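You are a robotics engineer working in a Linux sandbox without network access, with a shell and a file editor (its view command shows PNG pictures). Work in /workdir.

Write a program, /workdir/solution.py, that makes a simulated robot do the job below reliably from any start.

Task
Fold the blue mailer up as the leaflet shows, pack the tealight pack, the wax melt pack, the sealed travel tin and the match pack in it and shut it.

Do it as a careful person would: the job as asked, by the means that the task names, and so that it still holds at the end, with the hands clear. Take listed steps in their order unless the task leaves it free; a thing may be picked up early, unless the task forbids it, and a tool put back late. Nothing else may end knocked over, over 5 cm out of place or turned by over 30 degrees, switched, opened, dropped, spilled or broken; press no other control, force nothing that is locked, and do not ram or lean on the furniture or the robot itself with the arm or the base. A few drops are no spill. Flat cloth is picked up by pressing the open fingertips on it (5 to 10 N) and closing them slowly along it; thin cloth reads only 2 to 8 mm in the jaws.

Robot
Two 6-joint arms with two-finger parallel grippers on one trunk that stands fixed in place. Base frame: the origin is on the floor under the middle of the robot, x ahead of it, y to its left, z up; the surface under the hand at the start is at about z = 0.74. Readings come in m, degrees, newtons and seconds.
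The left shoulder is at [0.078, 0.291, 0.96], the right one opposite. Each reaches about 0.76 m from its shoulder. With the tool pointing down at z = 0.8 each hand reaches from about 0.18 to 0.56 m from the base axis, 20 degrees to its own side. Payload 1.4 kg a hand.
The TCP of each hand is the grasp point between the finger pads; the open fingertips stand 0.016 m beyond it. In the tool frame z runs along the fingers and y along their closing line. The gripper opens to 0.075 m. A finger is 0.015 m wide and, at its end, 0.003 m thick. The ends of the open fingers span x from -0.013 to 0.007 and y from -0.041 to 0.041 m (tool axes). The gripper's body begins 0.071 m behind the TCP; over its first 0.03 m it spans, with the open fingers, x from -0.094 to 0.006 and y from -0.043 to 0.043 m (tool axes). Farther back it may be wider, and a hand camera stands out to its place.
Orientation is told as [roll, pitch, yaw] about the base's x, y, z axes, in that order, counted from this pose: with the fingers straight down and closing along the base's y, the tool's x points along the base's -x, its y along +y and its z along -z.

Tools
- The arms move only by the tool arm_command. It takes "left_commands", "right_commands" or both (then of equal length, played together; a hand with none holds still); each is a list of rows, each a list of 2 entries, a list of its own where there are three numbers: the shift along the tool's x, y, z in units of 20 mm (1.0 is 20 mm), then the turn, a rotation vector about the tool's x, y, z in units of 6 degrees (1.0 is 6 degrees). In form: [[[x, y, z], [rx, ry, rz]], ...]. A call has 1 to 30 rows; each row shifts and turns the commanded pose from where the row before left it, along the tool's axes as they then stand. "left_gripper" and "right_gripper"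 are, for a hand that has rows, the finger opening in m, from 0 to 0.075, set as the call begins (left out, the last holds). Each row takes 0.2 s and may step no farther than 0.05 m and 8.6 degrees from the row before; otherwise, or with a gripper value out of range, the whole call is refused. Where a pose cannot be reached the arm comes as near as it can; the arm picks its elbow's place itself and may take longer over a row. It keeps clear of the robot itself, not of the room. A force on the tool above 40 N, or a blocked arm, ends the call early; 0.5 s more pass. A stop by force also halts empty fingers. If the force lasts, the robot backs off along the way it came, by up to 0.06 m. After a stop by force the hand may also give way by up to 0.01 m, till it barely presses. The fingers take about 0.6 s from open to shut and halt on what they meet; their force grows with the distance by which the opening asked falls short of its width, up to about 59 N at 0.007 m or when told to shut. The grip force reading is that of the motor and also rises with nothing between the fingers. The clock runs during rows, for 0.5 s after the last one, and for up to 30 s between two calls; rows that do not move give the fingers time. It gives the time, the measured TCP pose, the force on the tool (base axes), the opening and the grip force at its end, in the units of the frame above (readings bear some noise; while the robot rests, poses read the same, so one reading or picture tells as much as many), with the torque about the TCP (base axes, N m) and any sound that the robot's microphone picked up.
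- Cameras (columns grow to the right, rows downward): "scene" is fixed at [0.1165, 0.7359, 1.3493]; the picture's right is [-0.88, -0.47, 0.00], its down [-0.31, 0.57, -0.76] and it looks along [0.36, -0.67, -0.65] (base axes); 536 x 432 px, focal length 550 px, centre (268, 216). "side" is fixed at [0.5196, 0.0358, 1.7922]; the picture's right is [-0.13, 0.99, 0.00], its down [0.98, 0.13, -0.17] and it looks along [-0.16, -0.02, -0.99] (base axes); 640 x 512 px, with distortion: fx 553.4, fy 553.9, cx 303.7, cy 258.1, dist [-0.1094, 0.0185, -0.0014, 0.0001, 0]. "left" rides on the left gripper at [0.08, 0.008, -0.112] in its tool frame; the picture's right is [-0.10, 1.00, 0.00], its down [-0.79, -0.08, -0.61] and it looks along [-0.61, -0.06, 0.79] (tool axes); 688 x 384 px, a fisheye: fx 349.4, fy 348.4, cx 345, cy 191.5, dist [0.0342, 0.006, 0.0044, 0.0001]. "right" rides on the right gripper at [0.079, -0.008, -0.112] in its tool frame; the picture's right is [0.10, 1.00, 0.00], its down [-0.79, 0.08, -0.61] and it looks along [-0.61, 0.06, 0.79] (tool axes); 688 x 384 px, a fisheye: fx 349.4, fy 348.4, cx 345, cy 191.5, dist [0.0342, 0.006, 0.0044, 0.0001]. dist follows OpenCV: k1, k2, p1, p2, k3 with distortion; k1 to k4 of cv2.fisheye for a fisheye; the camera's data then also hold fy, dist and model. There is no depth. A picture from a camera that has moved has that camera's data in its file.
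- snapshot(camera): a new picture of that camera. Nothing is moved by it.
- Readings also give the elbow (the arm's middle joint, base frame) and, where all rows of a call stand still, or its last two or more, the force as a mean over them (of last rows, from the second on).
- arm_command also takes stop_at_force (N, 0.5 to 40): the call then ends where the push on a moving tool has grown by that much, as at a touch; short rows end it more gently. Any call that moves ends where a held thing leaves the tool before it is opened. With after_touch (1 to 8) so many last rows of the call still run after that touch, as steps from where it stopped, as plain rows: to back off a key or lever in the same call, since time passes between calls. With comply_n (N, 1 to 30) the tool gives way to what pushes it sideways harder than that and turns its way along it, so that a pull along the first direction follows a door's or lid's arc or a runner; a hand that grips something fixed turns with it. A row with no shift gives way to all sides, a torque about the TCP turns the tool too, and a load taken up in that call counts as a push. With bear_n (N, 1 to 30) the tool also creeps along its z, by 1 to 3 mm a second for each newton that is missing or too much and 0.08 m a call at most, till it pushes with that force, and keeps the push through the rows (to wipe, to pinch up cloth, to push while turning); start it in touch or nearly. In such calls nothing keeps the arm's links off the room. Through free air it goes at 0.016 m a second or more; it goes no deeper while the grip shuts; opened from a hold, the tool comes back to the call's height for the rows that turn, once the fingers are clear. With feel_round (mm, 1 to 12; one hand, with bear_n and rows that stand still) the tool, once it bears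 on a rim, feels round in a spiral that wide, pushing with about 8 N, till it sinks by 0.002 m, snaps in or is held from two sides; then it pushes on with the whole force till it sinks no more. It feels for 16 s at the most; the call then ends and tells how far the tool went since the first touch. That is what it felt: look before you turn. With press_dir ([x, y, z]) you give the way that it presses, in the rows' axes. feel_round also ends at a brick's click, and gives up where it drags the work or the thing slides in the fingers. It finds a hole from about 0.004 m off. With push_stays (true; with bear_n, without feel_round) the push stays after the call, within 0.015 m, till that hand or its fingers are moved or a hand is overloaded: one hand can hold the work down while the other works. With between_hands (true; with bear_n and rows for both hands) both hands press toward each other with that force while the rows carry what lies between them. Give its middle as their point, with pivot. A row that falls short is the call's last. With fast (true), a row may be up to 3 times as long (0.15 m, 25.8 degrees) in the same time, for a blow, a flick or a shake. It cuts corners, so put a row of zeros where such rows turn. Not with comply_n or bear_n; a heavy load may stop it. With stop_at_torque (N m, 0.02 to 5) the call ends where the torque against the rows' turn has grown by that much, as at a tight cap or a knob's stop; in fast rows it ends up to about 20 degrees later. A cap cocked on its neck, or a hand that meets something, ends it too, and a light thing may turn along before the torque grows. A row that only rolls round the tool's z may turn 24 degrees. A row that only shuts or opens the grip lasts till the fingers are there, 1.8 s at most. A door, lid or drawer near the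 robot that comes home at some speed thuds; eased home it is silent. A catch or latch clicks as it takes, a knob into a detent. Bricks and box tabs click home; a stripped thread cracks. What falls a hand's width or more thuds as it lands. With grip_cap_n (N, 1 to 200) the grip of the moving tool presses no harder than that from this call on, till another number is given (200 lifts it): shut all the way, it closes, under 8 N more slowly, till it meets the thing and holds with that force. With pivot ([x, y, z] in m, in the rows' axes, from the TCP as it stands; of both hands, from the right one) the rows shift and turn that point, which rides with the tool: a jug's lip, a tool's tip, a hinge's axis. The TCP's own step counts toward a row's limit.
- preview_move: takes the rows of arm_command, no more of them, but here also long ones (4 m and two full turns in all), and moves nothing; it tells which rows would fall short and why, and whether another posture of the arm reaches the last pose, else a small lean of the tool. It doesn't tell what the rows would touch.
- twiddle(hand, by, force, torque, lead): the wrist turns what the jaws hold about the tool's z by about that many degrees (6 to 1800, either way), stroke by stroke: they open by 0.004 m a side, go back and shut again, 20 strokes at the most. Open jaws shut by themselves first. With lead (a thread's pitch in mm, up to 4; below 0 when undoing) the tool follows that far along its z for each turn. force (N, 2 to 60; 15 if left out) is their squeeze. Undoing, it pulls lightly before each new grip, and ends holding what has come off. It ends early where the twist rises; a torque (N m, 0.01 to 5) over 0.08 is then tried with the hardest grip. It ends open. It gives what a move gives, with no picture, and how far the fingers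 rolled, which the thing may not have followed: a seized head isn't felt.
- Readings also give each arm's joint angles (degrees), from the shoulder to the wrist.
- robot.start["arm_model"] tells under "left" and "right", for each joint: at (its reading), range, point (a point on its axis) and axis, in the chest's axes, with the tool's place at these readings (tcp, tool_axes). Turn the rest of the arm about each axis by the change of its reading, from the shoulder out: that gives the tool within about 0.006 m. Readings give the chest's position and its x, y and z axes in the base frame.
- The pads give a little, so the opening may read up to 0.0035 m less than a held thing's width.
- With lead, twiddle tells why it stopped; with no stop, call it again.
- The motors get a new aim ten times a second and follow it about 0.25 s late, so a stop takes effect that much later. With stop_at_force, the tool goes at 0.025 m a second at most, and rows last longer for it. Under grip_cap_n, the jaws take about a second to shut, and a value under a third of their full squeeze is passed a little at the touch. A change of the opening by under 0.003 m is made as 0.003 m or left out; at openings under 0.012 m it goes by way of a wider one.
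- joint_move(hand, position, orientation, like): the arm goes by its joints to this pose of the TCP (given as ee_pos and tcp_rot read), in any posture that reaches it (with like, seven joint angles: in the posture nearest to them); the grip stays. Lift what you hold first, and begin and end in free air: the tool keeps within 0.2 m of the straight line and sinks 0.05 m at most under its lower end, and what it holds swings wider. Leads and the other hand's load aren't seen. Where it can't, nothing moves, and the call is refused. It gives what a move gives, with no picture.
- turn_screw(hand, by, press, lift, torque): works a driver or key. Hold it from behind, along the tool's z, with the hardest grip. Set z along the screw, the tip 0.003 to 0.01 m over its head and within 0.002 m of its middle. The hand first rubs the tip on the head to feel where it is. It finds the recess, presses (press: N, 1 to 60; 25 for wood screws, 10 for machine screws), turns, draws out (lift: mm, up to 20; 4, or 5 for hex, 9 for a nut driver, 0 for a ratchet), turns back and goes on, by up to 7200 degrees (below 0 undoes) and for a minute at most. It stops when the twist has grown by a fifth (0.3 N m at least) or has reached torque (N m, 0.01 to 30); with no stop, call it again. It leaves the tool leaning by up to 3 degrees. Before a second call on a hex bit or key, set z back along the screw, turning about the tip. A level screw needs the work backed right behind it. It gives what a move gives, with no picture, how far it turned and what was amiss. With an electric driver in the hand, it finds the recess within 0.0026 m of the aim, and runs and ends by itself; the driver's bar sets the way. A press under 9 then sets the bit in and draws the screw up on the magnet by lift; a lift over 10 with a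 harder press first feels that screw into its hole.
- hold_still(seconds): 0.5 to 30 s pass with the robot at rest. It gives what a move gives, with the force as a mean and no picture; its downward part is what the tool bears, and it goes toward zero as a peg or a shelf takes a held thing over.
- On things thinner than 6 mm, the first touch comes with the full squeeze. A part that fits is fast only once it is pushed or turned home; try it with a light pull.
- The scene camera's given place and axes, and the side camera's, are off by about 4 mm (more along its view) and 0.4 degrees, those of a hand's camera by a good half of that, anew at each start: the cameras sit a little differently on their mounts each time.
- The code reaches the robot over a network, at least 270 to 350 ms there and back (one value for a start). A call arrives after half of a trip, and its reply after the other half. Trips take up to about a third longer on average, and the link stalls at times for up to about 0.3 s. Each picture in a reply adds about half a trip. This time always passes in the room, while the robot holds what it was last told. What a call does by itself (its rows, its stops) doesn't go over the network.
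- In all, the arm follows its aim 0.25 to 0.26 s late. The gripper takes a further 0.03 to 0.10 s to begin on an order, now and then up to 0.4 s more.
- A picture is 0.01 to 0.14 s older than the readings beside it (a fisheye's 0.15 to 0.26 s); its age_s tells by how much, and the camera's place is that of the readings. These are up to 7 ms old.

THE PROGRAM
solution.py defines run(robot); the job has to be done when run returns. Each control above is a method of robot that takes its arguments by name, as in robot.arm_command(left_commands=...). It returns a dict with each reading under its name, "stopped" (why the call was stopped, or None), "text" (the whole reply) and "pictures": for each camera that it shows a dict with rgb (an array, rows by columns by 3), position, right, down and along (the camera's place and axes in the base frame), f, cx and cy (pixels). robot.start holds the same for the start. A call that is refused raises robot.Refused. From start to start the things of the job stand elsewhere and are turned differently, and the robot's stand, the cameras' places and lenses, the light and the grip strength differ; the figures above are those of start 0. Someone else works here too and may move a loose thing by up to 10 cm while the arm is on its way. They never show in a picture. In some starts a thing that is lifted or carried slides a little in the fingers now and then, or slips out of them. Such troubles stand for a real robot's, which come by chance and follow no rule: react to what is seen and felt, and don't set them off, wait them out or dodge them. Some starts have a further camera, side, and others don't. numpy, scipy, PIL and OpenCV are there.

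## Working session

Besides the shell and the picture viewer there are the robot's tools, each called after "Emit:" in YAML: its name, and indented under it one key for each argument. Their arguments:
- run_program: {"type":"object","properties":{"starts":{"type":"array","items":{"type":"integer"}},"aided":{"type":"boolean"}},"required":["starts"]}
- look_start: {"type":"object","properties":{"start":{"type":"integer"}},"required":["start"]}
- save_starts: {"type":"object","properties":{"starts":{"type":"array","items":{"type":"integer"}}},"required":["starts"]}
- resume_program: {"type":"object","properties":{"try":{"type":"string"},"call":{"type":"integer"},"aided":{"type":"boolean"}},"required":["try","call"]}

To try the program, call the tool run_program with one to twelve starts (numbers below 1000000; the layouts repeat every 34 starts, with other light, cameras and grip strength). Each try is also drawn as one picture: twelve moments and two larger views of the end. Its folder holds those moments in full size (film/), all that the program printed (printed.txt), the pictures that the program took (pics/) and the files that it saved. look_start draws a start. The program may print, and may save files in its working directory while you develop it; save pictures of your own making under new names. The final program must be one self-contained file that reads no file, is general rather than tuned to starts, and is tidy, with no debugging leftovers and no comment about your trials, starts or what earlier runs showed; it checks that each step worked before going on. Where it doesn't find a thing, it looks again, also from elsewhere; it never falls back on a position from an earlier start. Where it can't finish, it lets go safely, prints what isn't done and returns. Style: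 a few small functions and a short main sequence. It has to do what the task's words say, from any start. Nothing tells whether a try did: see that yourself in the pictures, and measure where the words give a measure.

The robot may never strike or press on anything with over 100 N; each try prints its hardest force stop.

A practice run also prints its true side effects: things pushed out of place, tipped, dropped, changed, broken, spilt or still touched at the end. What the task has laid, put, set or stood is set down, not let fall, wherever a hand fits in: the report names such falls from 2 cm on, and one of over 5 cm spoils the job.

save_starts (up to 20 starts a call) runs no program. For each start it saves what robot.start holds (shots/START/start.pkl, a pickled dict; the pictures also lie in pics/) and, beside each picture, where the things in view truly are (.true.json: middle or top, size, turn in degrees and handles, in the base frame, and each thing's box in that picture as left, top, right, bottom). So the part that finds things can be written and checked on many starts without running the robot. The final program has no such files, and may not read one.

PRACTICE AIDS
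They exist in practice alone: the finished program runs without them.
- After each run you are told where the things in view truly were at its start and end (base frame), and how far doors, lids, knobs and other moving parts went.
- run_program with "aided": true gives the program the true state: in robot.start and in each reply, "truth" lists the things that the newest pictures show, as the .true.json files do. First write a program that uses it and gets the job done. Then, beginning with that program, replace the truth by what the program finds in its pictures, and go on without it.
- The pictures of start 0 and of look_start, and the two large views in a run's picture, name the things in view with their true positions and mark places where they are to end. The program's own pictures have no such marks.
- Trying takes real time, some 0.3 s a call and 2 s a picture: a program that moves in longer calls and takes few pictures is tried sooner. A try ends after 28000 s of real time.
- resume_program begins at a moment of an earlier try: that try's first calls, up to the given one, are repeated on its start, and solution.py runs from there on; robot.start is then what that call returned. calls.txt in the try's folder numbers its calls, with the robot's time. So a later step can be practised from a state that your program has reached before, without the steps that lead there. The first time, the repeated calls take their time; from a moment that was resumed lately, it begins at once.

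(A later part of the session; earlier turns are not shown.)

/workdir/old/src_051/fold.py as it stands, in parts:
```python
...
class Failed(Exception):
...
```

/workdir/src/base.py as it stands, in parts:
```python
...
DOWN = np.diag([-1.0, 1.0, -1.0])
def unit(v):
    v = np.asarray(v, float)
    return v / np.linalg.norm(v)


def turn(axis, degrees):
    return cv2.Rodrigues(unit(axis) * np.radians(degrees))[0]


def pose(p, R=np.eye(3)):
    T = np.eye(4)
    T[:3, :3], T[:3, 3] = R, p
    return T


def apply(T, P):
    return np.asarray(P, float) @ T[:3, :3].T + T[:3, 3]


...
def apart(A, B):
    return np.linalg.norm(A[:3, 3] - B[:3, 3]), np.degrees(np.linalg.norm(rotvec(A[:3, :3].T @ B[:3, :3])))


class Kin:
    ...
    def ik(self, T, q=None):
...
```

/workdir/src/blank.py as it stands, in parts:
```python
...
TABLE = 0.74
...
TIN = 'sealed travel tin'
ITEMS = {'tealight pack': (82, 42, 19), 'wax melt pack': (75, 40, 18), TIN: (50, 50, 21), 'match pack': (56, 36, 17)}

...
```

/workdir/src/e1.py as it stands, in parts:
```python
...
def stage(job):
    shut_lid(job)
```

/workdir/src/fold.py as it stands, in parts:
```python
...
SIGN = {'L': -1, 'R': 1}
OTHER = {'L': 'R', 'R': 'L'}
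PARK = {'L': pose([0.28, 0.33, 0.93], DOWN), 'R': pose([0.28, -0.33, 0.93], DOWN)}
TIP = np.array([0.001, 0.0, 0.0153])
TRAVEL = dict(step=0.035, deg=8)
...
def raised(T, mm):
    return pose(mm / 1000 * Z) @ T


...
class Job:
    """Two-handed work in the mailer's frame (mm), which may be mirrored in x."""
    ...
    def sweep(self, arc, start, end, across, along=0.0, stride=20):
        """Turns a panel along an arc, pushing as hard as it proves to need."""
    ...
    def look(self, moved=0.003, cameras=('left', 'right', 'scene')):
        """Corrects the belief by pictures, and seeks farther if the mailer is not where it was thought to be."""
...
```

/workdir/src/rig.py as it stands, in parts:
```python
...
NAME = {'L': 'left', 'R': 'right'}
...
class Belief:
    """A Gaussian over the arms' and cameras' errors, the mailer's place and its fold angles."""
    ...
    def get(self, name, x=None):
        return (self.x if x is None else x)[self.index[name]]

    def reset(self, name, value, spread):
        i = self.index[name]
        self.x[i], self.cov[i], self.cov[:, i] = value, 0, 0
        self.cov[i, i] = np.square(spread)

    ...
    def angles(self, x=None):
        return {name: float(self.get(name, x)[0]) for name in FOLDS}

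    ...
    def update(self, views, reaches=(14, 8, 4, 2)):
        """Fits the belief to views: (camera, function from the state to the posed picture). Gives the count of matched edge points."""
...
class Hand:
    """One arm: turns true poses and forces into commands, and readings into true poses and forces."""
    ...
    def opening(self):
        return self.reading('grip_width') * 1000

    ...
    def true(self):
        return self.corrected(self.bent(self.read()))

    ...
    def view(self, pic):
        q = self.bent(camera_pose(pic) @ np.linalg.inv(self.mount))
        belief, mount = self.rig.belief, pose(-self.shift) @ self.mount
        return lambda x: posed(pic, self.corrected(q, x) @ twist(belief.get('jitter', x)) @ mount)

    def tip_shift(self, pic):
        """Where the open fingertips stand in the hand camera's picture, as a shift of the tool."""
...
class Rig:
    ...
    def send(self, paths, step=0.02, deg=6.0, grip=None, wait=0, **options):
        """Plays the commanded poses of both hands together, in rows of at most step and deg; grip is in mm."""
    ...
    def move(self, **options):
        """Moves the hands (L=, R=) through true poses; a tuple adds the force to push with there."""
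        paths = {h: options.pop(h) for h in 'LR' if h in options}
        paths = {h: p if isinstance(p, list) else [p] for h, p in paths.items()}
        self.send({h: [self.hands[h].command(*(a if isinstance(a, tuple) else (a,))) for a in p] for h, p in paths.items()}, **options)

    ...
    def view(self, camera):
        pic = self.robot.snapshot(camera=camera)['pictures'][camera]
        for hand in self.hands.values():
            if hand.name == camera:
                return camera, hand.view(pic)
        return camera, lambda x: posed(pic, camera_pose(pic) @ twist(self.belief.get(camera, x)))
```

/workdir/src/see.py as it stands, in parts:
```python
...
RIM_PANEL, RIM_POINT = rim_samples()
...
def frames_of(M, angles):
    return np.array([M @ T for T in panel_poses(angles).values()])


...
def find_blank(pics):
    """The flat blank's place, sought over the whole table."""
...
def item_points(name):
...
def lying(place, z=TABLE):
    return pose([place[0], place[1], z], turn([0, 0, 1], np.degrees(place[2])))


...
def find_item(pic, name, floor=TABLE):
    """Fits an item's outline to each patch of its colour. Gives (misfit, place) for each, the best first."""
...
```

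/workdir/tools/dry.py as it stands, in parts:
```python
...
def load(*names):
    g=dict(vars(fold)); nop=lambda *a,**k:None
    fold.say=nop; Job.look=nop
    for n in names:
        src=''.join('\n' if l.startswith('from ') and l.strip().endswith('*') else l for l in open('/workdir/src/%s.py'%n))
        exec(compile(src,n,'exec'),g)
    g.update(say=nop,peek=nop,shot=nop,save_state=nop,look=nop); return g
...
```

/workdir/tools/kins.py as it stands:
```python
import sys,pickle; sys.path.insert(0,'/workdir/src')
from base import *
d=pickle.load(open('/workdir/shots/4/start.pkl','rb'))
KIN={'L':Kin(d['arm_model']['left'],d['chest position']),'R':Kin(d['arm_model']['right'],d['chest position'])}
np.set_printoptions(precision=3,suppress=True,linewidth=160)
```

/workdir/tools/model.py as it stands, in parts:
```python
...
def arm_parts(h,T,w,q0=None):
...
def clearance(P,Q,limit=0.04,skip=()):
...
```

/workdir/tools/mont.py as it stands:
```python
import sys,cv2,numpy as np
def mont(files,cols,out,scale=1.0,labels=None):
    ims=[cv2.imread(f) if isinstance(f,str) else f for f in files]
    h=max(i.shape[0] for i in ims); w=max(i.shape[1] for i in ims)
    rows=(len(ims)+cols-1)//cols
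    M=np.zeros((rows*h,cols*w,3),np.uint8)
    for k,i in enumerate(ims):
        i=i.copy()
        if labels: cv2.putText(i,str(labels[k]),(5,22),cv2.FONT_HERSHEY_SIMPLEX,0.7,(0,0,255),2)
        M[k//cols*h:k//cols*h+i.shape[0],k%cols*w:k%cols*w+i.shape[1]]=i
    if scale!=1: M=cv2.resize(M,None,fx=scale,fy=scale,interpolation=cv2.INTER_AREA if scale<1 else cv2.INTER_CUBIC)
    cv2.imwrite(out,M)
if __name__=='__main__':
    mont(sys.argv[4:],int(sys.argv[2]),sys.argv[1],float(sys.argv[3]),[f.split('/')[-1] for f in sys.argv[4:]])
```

```bash
cd /workdir && cat > src/items.py <<'E'
from fold import *

SIDE = {'tealight pack': 'L', 'wax melt pack': 'L', TIN: 'R', 'match pack': 'R'}
LOOKOUTS = (0.33, 0.27, 12), (0.48, 0.27, 0), (0.33, 0.42, 15), (0.26, 0.16, 20), (0.5, 0.4, -5), (0.45, 0.1, 5)
SOFT_GRIP = 12


def note_items(job, views, names, limit=0.04):
    """Notes where those of the items lie that show clearly. Gives their names."""
    pics, seen = [view(job.belief.x) for _, view in views], []
    for name in names:
        fits = [fit for pic in pics for fit in find_item(pic, name)]
        if fits and min(fit[0] for fit in fits) < limit:
            job.items[name] = min(fits, key=lambda fit: fit[0])[1]
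            seen.append(name)
    return seen


def seek_items(job, names):
    """Looks for the items from one lookout after another."""
    missing = list(names)
    for x, y, pitch in LOOKOUTS:
        sides = sorted({SIDE[name] for name in missing})
        job.rig.move(**{s: pose([x, -SIGN[s] * y, 0.98], turn(Y, pitch) @ DOWN) for s in sides}, grip={s: 75 for s in sides}, **TRAVEL)
        for side in sides:
            seen = note_items(job, [job.rig.view(NAME[side])], [name for name in missing if SIDE[name] == side])
            missing = [name for name in missing if name not in seen]
        if not missing:
            return
    seen = note_items(job, [job.rig.view(camera) for camera in (*job.rig.fixed, 'left', 'right')], missing, 0.07)
    if len(seen) < len(missing):
        raise Failed('the %s is nowhere to be seen' % next(name for name in missing if name not in seen))


def grasp_of(job, name, place, upright=False):
    """The plainest pose, with the width between the jaws, in which a hand can close round an item; or None."""
    side, (length, width, _) = SIDE[name], ITEMS[name]
    skews = (0, 30, -30, 60, -60, 90) if name == TIN else (0,) if upright else (0, 15, -15, 28, -28) + (90, 75, 105) * (length < 60)
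    leans = [(0, 0)] if upright else [(a, b) for a in (0, -12, 12, -24, 24, -36) for b in (0, -9, 9)]
    options = [(skew, *lean) for skew in skews for lean in leans]
    for skew, lean, tilt in sorted(options, key=lambda o: abs(o[1]) + 3 * abs(o[2]) + (name != TIN) * 1.5 * min(abs(o[0]), 10 + abs(o[0] - 90))):
        spin = (SIGN[side] * np.degrees(place[2] * (name != TIN)) + 30 * (name == TIN) + skew + 60) % 180 - 60
        R = turn(Z, SIGN[side] * spin) @ turn(Y, lean) @ turn(X, tilt) @ DOWN
        T = pose(np.array([*place[:2], TABLE + 0.011 + 0.0004 * abs(tilt)]) - 0.008 * R[:, 2], R)
        if all(job.rig.hands[side].reaches(pose(-back * R[:, 2]) @ T) for back in (0, 0.07)):
            return T, length if skew > 60 else width / np.cos(np.radians(skew * (name != TIN)))


def come_over(job, name, upright):
    """Brings a hand over an item till its camera shows it lying under the jaws. Gives the grasp."""
    side = SIDE[name]
    for _ in range(6):
        before = job.items[name]
        grasp = grasp_of(job, name, before, upright)
        if grasp is None:
            return None
        hover = grasp[0] @ pose(-0.07 * Z)
        job.rig.move(**{side: over(job, side, hover)}, grip={side: 75}, **TRAVEL)
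        if not note_items(job, [job.rig.view(NAME[side])], [name], 0.05):
            seek_items(job, [name])
        elif np.linalg.norm(job.items[name][:2] - before[:2]) < 0.02:
            return grasp_of(job, name, job.items[name], upright)
    raise Failed('the %s does not come into view under the hand' % name)


def over(job, side, T, height=0.13):
    """A way to T that keeps the fingertips high over the table till they are above it."""
    now = job.rig.hands[side].true()
    if apart(now, T)[0] < 0.05:
        return [T]
    return [raised(A, max(0, TABLE + height - A[2, 3]) * 1000) for A in (now, T) if A[2, 3] < TABLE + height - 0.01] + [T]


def pick(job, name, upright=False):
    """Takes an item with a light grip. Gives its pose in the hand, or None if it is not held."""
    side, grasp = SIDE[name], come_over(job, name, upright)
    if grasp is None:
        return None
    T, width = grasp
    job.rig.move(**{side: [T @ pose(-0.03 * Z), T]}, grip={side: min(75, width + 26)}, step=0.015, wait=1)
    job.rig.move(**{side: T}, grip={side: 0}, grip_cap_n=SOFT_GRIP, wait=7)
    held = np.linalg.inv(job.rig.hands[side].true()) @ lying(job.items[name])
    held[1, 3] = -0.0105 * held[1, 2]
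    if holds(job, name):
        return held
    job.rig.move(**{side: T}, grip={side: 75}, grip_cap_n=200, wait=2)
    job.rig.move(**{side: T @ pose(-0.07 * Z)})


def holds(job, name):
    return ITEMS[name][1] - 6 < job.rig.hands[SIDE[name]].opening() < 62


def set_down(job, name, T):
    """Lowers the held item till it stands, and opens the jaws a little."""
    side = SIDE[name]
    job.rig.move(**{side: [raised(T, 8), (T, -2.5 * Z, T[:3, 3])]}, step=0.008, wait=1)
    job.rig.move(**{side: T}, grip={side: min(75, max(job.rig.hands[side].opening(), ITEMS[name][1] - 2) + 9)}, grip_cap_n=200, wait=3)


def footprint(name, place):
    return apply(lying(place), item_points(name))[::2, :2]


def gap(points, others):
    return np.linalg.norm(points[:, None] - others[None], axis=2).min()


def free_spots(job, name, busy):
    """Places for an item, clear of the busy points and of the other items, the handiest first."""
    room, side = job.room, -SIGN[SIDE[name]]
    edge = room.left if side > 0 else room.right
    others = np.vstack([footprint(other, place) for other, place in job.items.items() if other != name])
    spots = [np.array([x, edge - side * inward, yaw]) for x in np.arange(max(0.27, room.near + 0.045), 0.6, 0.02)
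             for inward in np.arange(0, 0.16, 0.02) for yaw in (0, 0.5, -0.5, 1.0, -1.0, 1.57)]
    for spot in sorted(spots, key=lambda p: np.hypot(p[0] - 0.43, p[1] - room.middle - side * 0.33) + 0.02 * abs(p[2])):
        outline = footprint(name, spot)
        if gap(outline, others) > 0.035 and not in_the_way(outline, busy) and grasp_of(job, name, spot, True):
            yield spot


def in_the_way(outline, busy):
    return (np.linalg.norm(outline[:, None] - busy[None, :, :2], axis=2) < busy[:, 2]).any()


def put_aside(job, name, busy):
    """Moves an item to a free spot on its side of the table."""
    side = SIDE[name]
    if next(free_spots(job, name, busy), None) is None:
        return
    held = pick(job, name)
    if held is None:
        return
    hand = job.rig.hands[side]
    start = hand.true()
    goals = (lying(spot + [0, 0, half]) @ np.linalg.inv(held) for spot in free_spots(job, name, busy) for half in (0, np.pi))
    goal = next((T for T in goals if -60 < spin_of(side, T) < 120 and hand.reaches(T) and hand.reaches(raised(T, 30))), start)
    job.rig.move(**{side: [raised(start, 30), raised(goal, 30)]}, step=0.02, deg=7)
    if holds(job, name):
        job.items[name] = place_of(goal @ held)
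        set_down(job, name, goal)
    job.rig.move(**{side: goal @ pose(-0.07 * Z)}, grip_cap_n=200)
    job.rig.send({}, grip={side: 75}, wait=2)
    if not note_items(job, [job.rig.view(NAME[side])], [name], 0.05):
        seek_items(job, [name])


def spin_of(side, T):
    """How far a hand's camera is turned from the robot toward that hand's own side."""
    return SIGN[side] * np.degrees(np.arctan2(-T[0, 1], T[1, 1]))


def place_of(T):
    return np.array([T[0, 3], T[1, 3], np.arctan2(T[1, 0], T[0, 0])])


def clear_table(job, busy):
    """Puts aside the items that lie in the way; busy holds discs (x, y, radius)."""
    for _ in range(3):
        for name in sorted(ITEMS, key=lambda name: -abs(job.items[name][1])):
            if in_the_way(footprint(name, job.items[name]), busy):
                put_aside(job, name, busy)
                job.rig.move(**{SIDE[name]: over(job, SIDE[name], PARK[SIDE[name]])}, **TRAVEL)
E
cat > src/turn.py <<'E'
from items import *

SHOULDER = {'L': np.array([0.078, 0.291, TABLE]), 'R': np.array([0.078, -0.291, TABLE])}
POSTURES = (0, 0.06, 0.87, 0, 0, 0), (0.06, 0, 0.84, 30, -15, -20), (-0.03, 0.12, 0.83, 40, 0, 20), \
    (0.03, 0.02, 0.85, 10, -25, 60), (-0.04, 0, 0.86, 0, 5, 90), (0.05, 0.12, 0.82, 15, -10, 40)
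EAR_FRONT, EAR_BACK, TUCK_SIDE, NOTCH = ((150, -64), (1, -1)), ((150, 64), (1, 1)), ((84, 231), (4, 3)), ((0, -111), (0, -1))


class Room:
    """Where there is room to work, judged from how the things lie at the start."""

    def __init__(self, place, items):
        rim, spots = apply(lying(place), RIM_POINT), np.array(list(items.values()))
        self.near, self.far = min(rim[:, 0].min(), spots[:, 0].min() - 0.02), rim[:, 0].max() + 0.008
        self.left, self.right = max(0.305, spots[:, 1].max()), min(-0.305, spots[:, 1].min())
        self.middle = np.clip((self.left + self.right) / 2, -0.04, 0.04)
        lid_left = np.cos(place[2]) > 0
        self.sideways = np.array([min(0.45, self.far - 0.219), self.middle + (-0.06 if lid_left else 0.06), np.radians(-8 if lid_left else -172)])
        self.facing = np.array([0.42, self.middle, -np.pi / 2])


def find_mailer(job):
    for x, y in ((0.28, 0.33), (0.25, 0.15), (0.3, 0.45)):
        job.rig.move(**{s: pose([x, -SIGN[s] * y, 0.95], turn(Z, SIGN[s] * 100 * y) @ DOWN) for s in 'LR'}, grip=dict(L=75, R=75), **TRAVEL)
        views = [job.rig.view(camera) for camera in (*job.rig.fixed, 'left', 'right')]
        place = find_blank([view(job.belief.x) for _, view in views])
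        if place is not None:
            job.belief.reset('place', place, (0.015, 0.015, 0.06))
            job.belief.update(views[:-2])
            return
    raise Failed('the mailer is nowhere to be seen')


def calibrate(job, side):
    """Learns an arm's errors from pictures of the flat blank."""
    hand, s = job.rig.hands[side], -SIGN[side]
    x, y, _ = job.belief.get('place')
    for dx, dy, z, lean, pitch, spin in POSTURES:
        T = pose([np.clip(x, 0.38, 0.45) + dx, np.clip(y, -0.07, 0.07) + s * dy, z], turn(X, -s * lean) @ turn(Y, pitch) @ turn(Z, -s * spin) @ DOWN)
        if hand.reaches(T):
            job.rig.move(**{side: T}, wait=1, **TRAVEL)
            pic = job.rig.robot.snapshot(camera=hand.name)['pictures'][hand.name]
            shift = None if hand.shift.any() else hand.tip_shift(pic)
            hand.shift = hand.shift if shift is None else shift
            job.belief.update([(hand.name, hand.view(pic))], (24, 12, 6, 3, 2))
    job.rig.move(**{side: PARK[side]}, **TRAVEL)


def survey(job):
    find_mailer(job)
    for side in 'LR':
        calibrate(job, side)
    seek_items(job, ITEMS)
    job.room = Room(job.belief.get('place'), job.items)


def route(job, goal):
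    """Places on the mailer's way to goal that keep it off the leaflet's stand."""
    start = job.belief.get('place')
    change = goal - start
    change[2] = (change[2] + np.pi) % (2 * np.pi) - np.pi
    frames = frames_of(np.eye(4), job.belief.angles())[RIM_PANEL]
    rim = np.einsum('nij,nj->ni', frames[:, :3, :3], RIM_POINT) + frames[:, :3, 3]
    way = [start + s * change for s in np.linspace(0, 1, 2 + int(max(abs(change / (0.015, 0.015, 0.08)))))]
    return [start] + [place - X * max(0, apply(lying(place), rim[rim[:, 2] < 0.06])[:, 0].max() - job.room.far) for place in way[1:]]


def work_space(job, turning=False):
    """Discs (x, y, radius) that the mailer and the fingers will sweep."""
    room = job.room
    discs = [(*room.facing[:2], 0.2)] + [(room.facing[0] + dx, room.middle + dy, 0.06) for dx in (-0.03, 0.03) for dy in (-0.21, 0.21)]
    if turning:
        way = route(job, room.sideways)
        discs += [(*p[:2], 0.008) for place in way[1:] for p in apply(lying(place), RIM_POINT[::2])]
        discs += [(*place[:2], 0.19) for place in way] + [(*apply(lying(room.sideways), (0, 0.27, 0))[:2], 0.06)]
        discs += [(*(room.sideways + s * (room.facing - room.sideways))[:2], 0.235) for s in (0, 0.3, 0.6)]
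    return np.array(discs)


def finger_at(side, P):
    """A hand with its closed fingertips at P, leant as the reach asks."""
    out = (P - SHOULDER[side]) * (1, 1, 0)
    R = turn(np.cross(Z, out), -np.interp(np.linalg.norm(out), (0.4, 0.62), (0, 40))) @ turn(Z, SIGN[side] * 80) @ DOWN
    return pose(P - R @ TIP, R)


def nook_pairs(place):
    """Pairs of opposite inside corners of the blank, as (point, way out) for the left and the right hand."""
    for first, second in ((EAR_FRONT, EAR_BACK), (EAR_FRONT, TUCK_SIDE), (NOTCH, TUCK_SIDE)):
        for s in (1, -1):
            pair = [(np.array([side * x, y, 0]) / 1000, unit([side * u, v, 0])) for side, ((x, y), (u, v)) in ((s, first), (-s, second))]
            yield dict(zip('RL', sorted(pair, key=lambda nook: apply(lying(place), nook[0])[1])))


def leads(job, nooks, way):
    """How many places of the way the fingertips can lead the blank through in these corners."""
    for k, place in enumerate(way):
        tips = {side: apply(lying(place), nooks[side][0]) for side in 'LR'}
        if tips['L'][1] < tips['R'][1] + 0.08 or not all(
                P[0] > job.room.near + 0.005 and job.rig.hands[side].reaches(finger_at(side, P)) for side, P in tips.items()):
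            return k
    return len(way)


def lead_blank(job, nooks, goal):
    """Sets a fingertip in each of two corners of the blank and leads it over the table toward goal."""
    def spots(place, out=0.0, up=0.0, squeeze=0.0, down=0.0):
        tips = {side: apply(lying(place), point + out * way_out + up * Z) for side, (point, way_out) in nooks.items()}
        return {side: (finger_at(side, P), squeeze * unit(tips[OTHER[side]] - P) - down * Z, P) for side, P in tips.items()}

    def go(stages, **options):
        job.rig.move(**{side: [stage[side] for stage in stages] for side in 'LR'}, **options)
    before = job.belief.get('place')
    go([spots(before, 0.014, 0.06)], grip=dict(L=0, R=0), **TRAVEL)
    job.look(0.006)
    way = route(job, goal)
    way = way[:leads(job, nooks, way)]
    if len(way) > 1:
        go([spots(way[0], 0.014, 0.02), spots(way[0], 0.014), spots(way[0], 0.012, 0, 0, 4), spots(way[0], 0, 0, 3.5, 4)], step=0.01)
        go([spots(place, 0, 0, 3.5, 4) for place in way[1:]], step=0.01, wait=1)
        go([spots(way[-1], 0.003, 0, 0, 2), spots(way[-1], 0.012, 0.006), spots(way[-1], 0.014, 0.06)], step=0.015)
        job.belief.reset('place', way[-1], (0.008, 0.008, 0.06))
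        job.look()


def turn_blank(job):
    """Lays the flat blank with its lid to one side, where both hands can get at its walls."""
    goal = job.room.sideways
    for _ in range(7):
        way = route(job, goal)
        if (abs(way[-1] - way[0]) < (0.012, 0.025, 0.11)).all():
            return
        lead_blank(job, max(nook_pairs(way[0]), key=lambda nooks: leads(job, nooks, way)), goal)
    raise Failed('the blank does not turn')


def lay_out(job):
    clear_table(job, work_space(job, True))
    turn_blank(job)
E
cat > /tmp/plan.py <<'E'
import sys,json,glob,pickle,time; sys.path.insert(0,'/workdir/src'); sys.path.insert(0,'/workdir/tools')
from model import *
from turn import *
class H:
    def __init__(s,h): s.kin=KIN[h]
    reaches=Hand.reaches
class R_: pass
for s in range(34):
    T={}
    for f in glob.glob(f'shots/{s}/pics/*.true.json'):
        for t in json.load(open(f))['things']: T[t['name']]=t
    pl=lambda t:np.array([*t['centre'][:2],np.radians(t['yaw'])])
    rig=R_(); rig.belief=Belief(); rig.hands={h:H(h) for h in 'LR'}; job=Job(rig); rig.belief.reset('place',pl(T['blue mailer']),0.01)
    job.items={n:pl(T[n]) for n in ITEMS}; job.room=Room(rig.belief.get('place'),job.items); busy=work_space(job,True)
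    o='%2d mid%.2f'%(s,job.room.middle)
    for n in sorted(ITEMS, key=lambda name: -abs(job.items[name][1])):
        g=grasp_of(job,n,job.items[n]); u=grasp_of(job,n,job.items[n],True); w=in_the_way(footprint(n,job.items[n]),busy)
        if g is None: o+=' !!%s NOGRASP'%n[:3]
        elif u is None: o+=' %s:lean%.0f'%(n[:3],np.degrees(np.arccos(-g[0][2,2])))
        if w:
            p=next(free_spots(job,n,busy),None)
            if p is None: o+=' !!%s NOSPOT'%n[:3]
            else: job.items[n]=p; o+=' %s>%.2f,%.2f'%(n[:3],p[0],p[1])
    goal=job.room.sideways; o+=' |'
    for k in range(5):
        way=route(job,goal)
        if (abs(way[-1] - way[0]) < (0.012, 0.025, 0.11)).all(): break
        P=list(nook_pairs(way[0])); L=[leads(job,p,way) for p in P]; i=int(np.argmax(L)); gapLR=99
        for place in way[:L[i]:3]+[way[max(L[i]-1,0)]]:
            A={h:arm_parts(h,finger_at(h,apply(lying(place),P[i][h][0])),0)[0] for h in 'LR'}
            gapLR=min([gapLR]+[c[0] for c in clearance(A['L'],A['R'],0.06)[:1]])
        o+=' p%d:%d/%d'%(i,L[i],len(way))+(' LR%d'%gapLR if gapLR<99 else '')
        if L[i]<2: o+=' !!STUCK'; break
        rig.belief.reset('place',way[L[i]-1],0.01)
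    print(o,flush=True)
E
time python3 /tmp/plan.py
```

```text
 0 mid0.02 mat>0.43,-0.31 sea>0.33,-0.31 | p0:9/9
 1 mid0.04 wax>0.49,0.36 mat>0.49,-0.28 | p0:7/7
 2 mid-0.04 mat:lean9 tea>0.43,0.30 | p1:15/15
 3 mid-0.00 mat:lean0 wax:lean24 tea>0.37,0.30 | p3:19/19
 4 mid0.01 sea>0.39,-0.31 | p2:19/19
 5 mid0.03 mat>0.43,-0.29 | p3:18/18
 6 mid0.04 mat>0.43,-0.28 sea>0.33,-0.28 | p1:10/10
 7 mid0.04 wax:lean36 sea>0.44,-0.28 !!mat NOGRASP | p1:13/13
 8 mid-0.04 tea>0.39,0.28 | p0:10/10
 9 mid0.01 sea:lean36 tea:lean12 tea>0.40,0.33 | p1:17/17
10 mid-0.04 tea>0.41,0.30 wax>0.53,0.28 | p0:4/4 LR51
11 mid-0.02 mat:lean0 wax>0.47,0.30 | p0:4/4
12 mid-0.04 mat:lean12 sea>0.43,-0.36 tea:lean12 wax:lean12 wax>0.43,0.28 | p1:16/16
13 mid-0.04 mat>0.41,-0.36 | p0:17/17
14 mid-0.02 sea:lean12 mat>0.43,-0.34 wax:lean36 | p0:4/4
15 mid0.04 tea:lean12 sea>0.43,-0.28 mat>0.33,-0.28 | p0:15/15
16 mid0.01 wax>0.43,0.32 mat>0.43,-0.30 tea>0.53,0.32 sea:lean24 | p3:4/4
17 mid0.04 wax:lean0 tea:lean0 mat>0.42,-0.28 sea>0.52,-0.28 | p0:11/11
18 mid0.04 wax>0.43,0.37 mat>0.43,-0.28 sea>0.33,-0.28 | p5:12/12
19 mid0.04 mat:lean0 | p1:16/16
20 mid-0.02 sea:lean24 sea>0.42,-0.34 tea:lean12 tea>0.46,0.30 wax>0.34,0.30 | p1:19/19
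21 mid0.00 mat>0.47,-0.31 | p1:8/8
22 mid-0.01 mat:lean36 | p1:12/12 LR58
23 mid0.03 mat>0.43,-0.30 | p0:4/4
24 mid0.04 wax:lean12 sea>0.43,-0.28 mat:lean12 mat>0.33,-0.28 | p0:17/17
25 mid0.04 tea:lean12 tea>0.48,0.36 mat>0.42,-0.28 sea:lean24 sea>0.52,-0.28 | p2:19/19
26 mid-0.04 mat:lean12 wax:lean26 wax>0.43,0.28 tea>0.31,0.28 | p1:11/11
27 mid-0.04 sea:lean12 mat:lean0 mat>0.43,-0.38 tea>0.43,0.28 wax:lean26 wax>0.53,0.30 | p3:16/16
28 mid0.04 mat>0.43,-0.28 sea>0.33,-0.28 | p1:18/18
29 mid-0.00 tea:lean12 wax>0.43,0.33 sea>0.49,-0.33 | p1:16/16
30 mid0.04 sea>0.43,-0.28 mat>0.33,-0.28 | p1:20/22 p2:3/3
31 mid-0.04 mat:lean12 mat>0.49,-0.36 | p0:15/15
32 mid0.02 wax:lean36 sea:lean24 mat:lean24 mat>0.43,-0.30 | p0:16/16
33 mid-0.04 sea>0.42,-0.38 tea>0.38,0.29 | p1:18/18
real	0m11.104s
user	0m10.841s
sys	0m0.190s
```

```bash
cd /workdir && cat > /tmp/g.py <<'E'
import sys; sys.path.insert(0,'/workdir/tools')
from model import *
from turn import *
for P in ((0.70,-0.176),(0.72,-0.3),(0.70,-0.4)):
  print(P)
  for lean in (-24,-36,-45):
    o=[]
    for spin in range(-60,121,15):
        m=-99
        for tilt in (0,-9,9):
            R = turn(Z, spin) @ turn(Y, lean) @ turn(X, tilt) @ DOWN
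            T = pose(np.array([*P, TABLE + 0.011 + 0.0004 * abs(tilt)]) - 0.008 * R[:, 2], R)
            m=max(m,KIN['R'].ik(T)[1])
        o.append(int(m))
    print(lean,o)
print(np.degrees(KIN['R'].lo).round(),np.degrees(KIN['R'].hi).round())
E
python3 /tmp/g.py
```

```text
(0.7, -0.176)
-24 [-99, -99, -99, -99, -99, -99, -99, -99, -99, -99, -99, -99, -99]
-36 [-99, -99, -99, -99, -99, -99, -99, -99, -99, -99, -99, -99, -99]
-45 [-99, -99, 41, 47, 47, 46, 47, 45, 30, -99, -99, -99, -99]
(0.72, -0.3)
-24 [-99, -99, -99, -99, -99, -99, -99, -99, -99, -99, -99, -99, -99]
-36 [-99, -99, -99, -99, -99, -99, -99, -99, -99, -99, -99, -99, -99]
-45 [-99, 27, 43, 44, 43, 44, 43, 27, -99, -99, -99, -99, -99]
(0.7, -0.4)
-24 [-99, -99, -99, -99, -99, -99, -99, -99, -99, -99, -99, -99, -99]
-36 [-99, -99, 25, -99, 19, 24, -99, -99, -99, -99, -99, -99, -99]
-45 [32, 46, 48, 48, 48, 48, 45, 25, -99, -99, -99, -99, -99]
[-148.  -88.    2.  -88.    2. -118.] [173. 118. 175.  88. 178. 118.]
```

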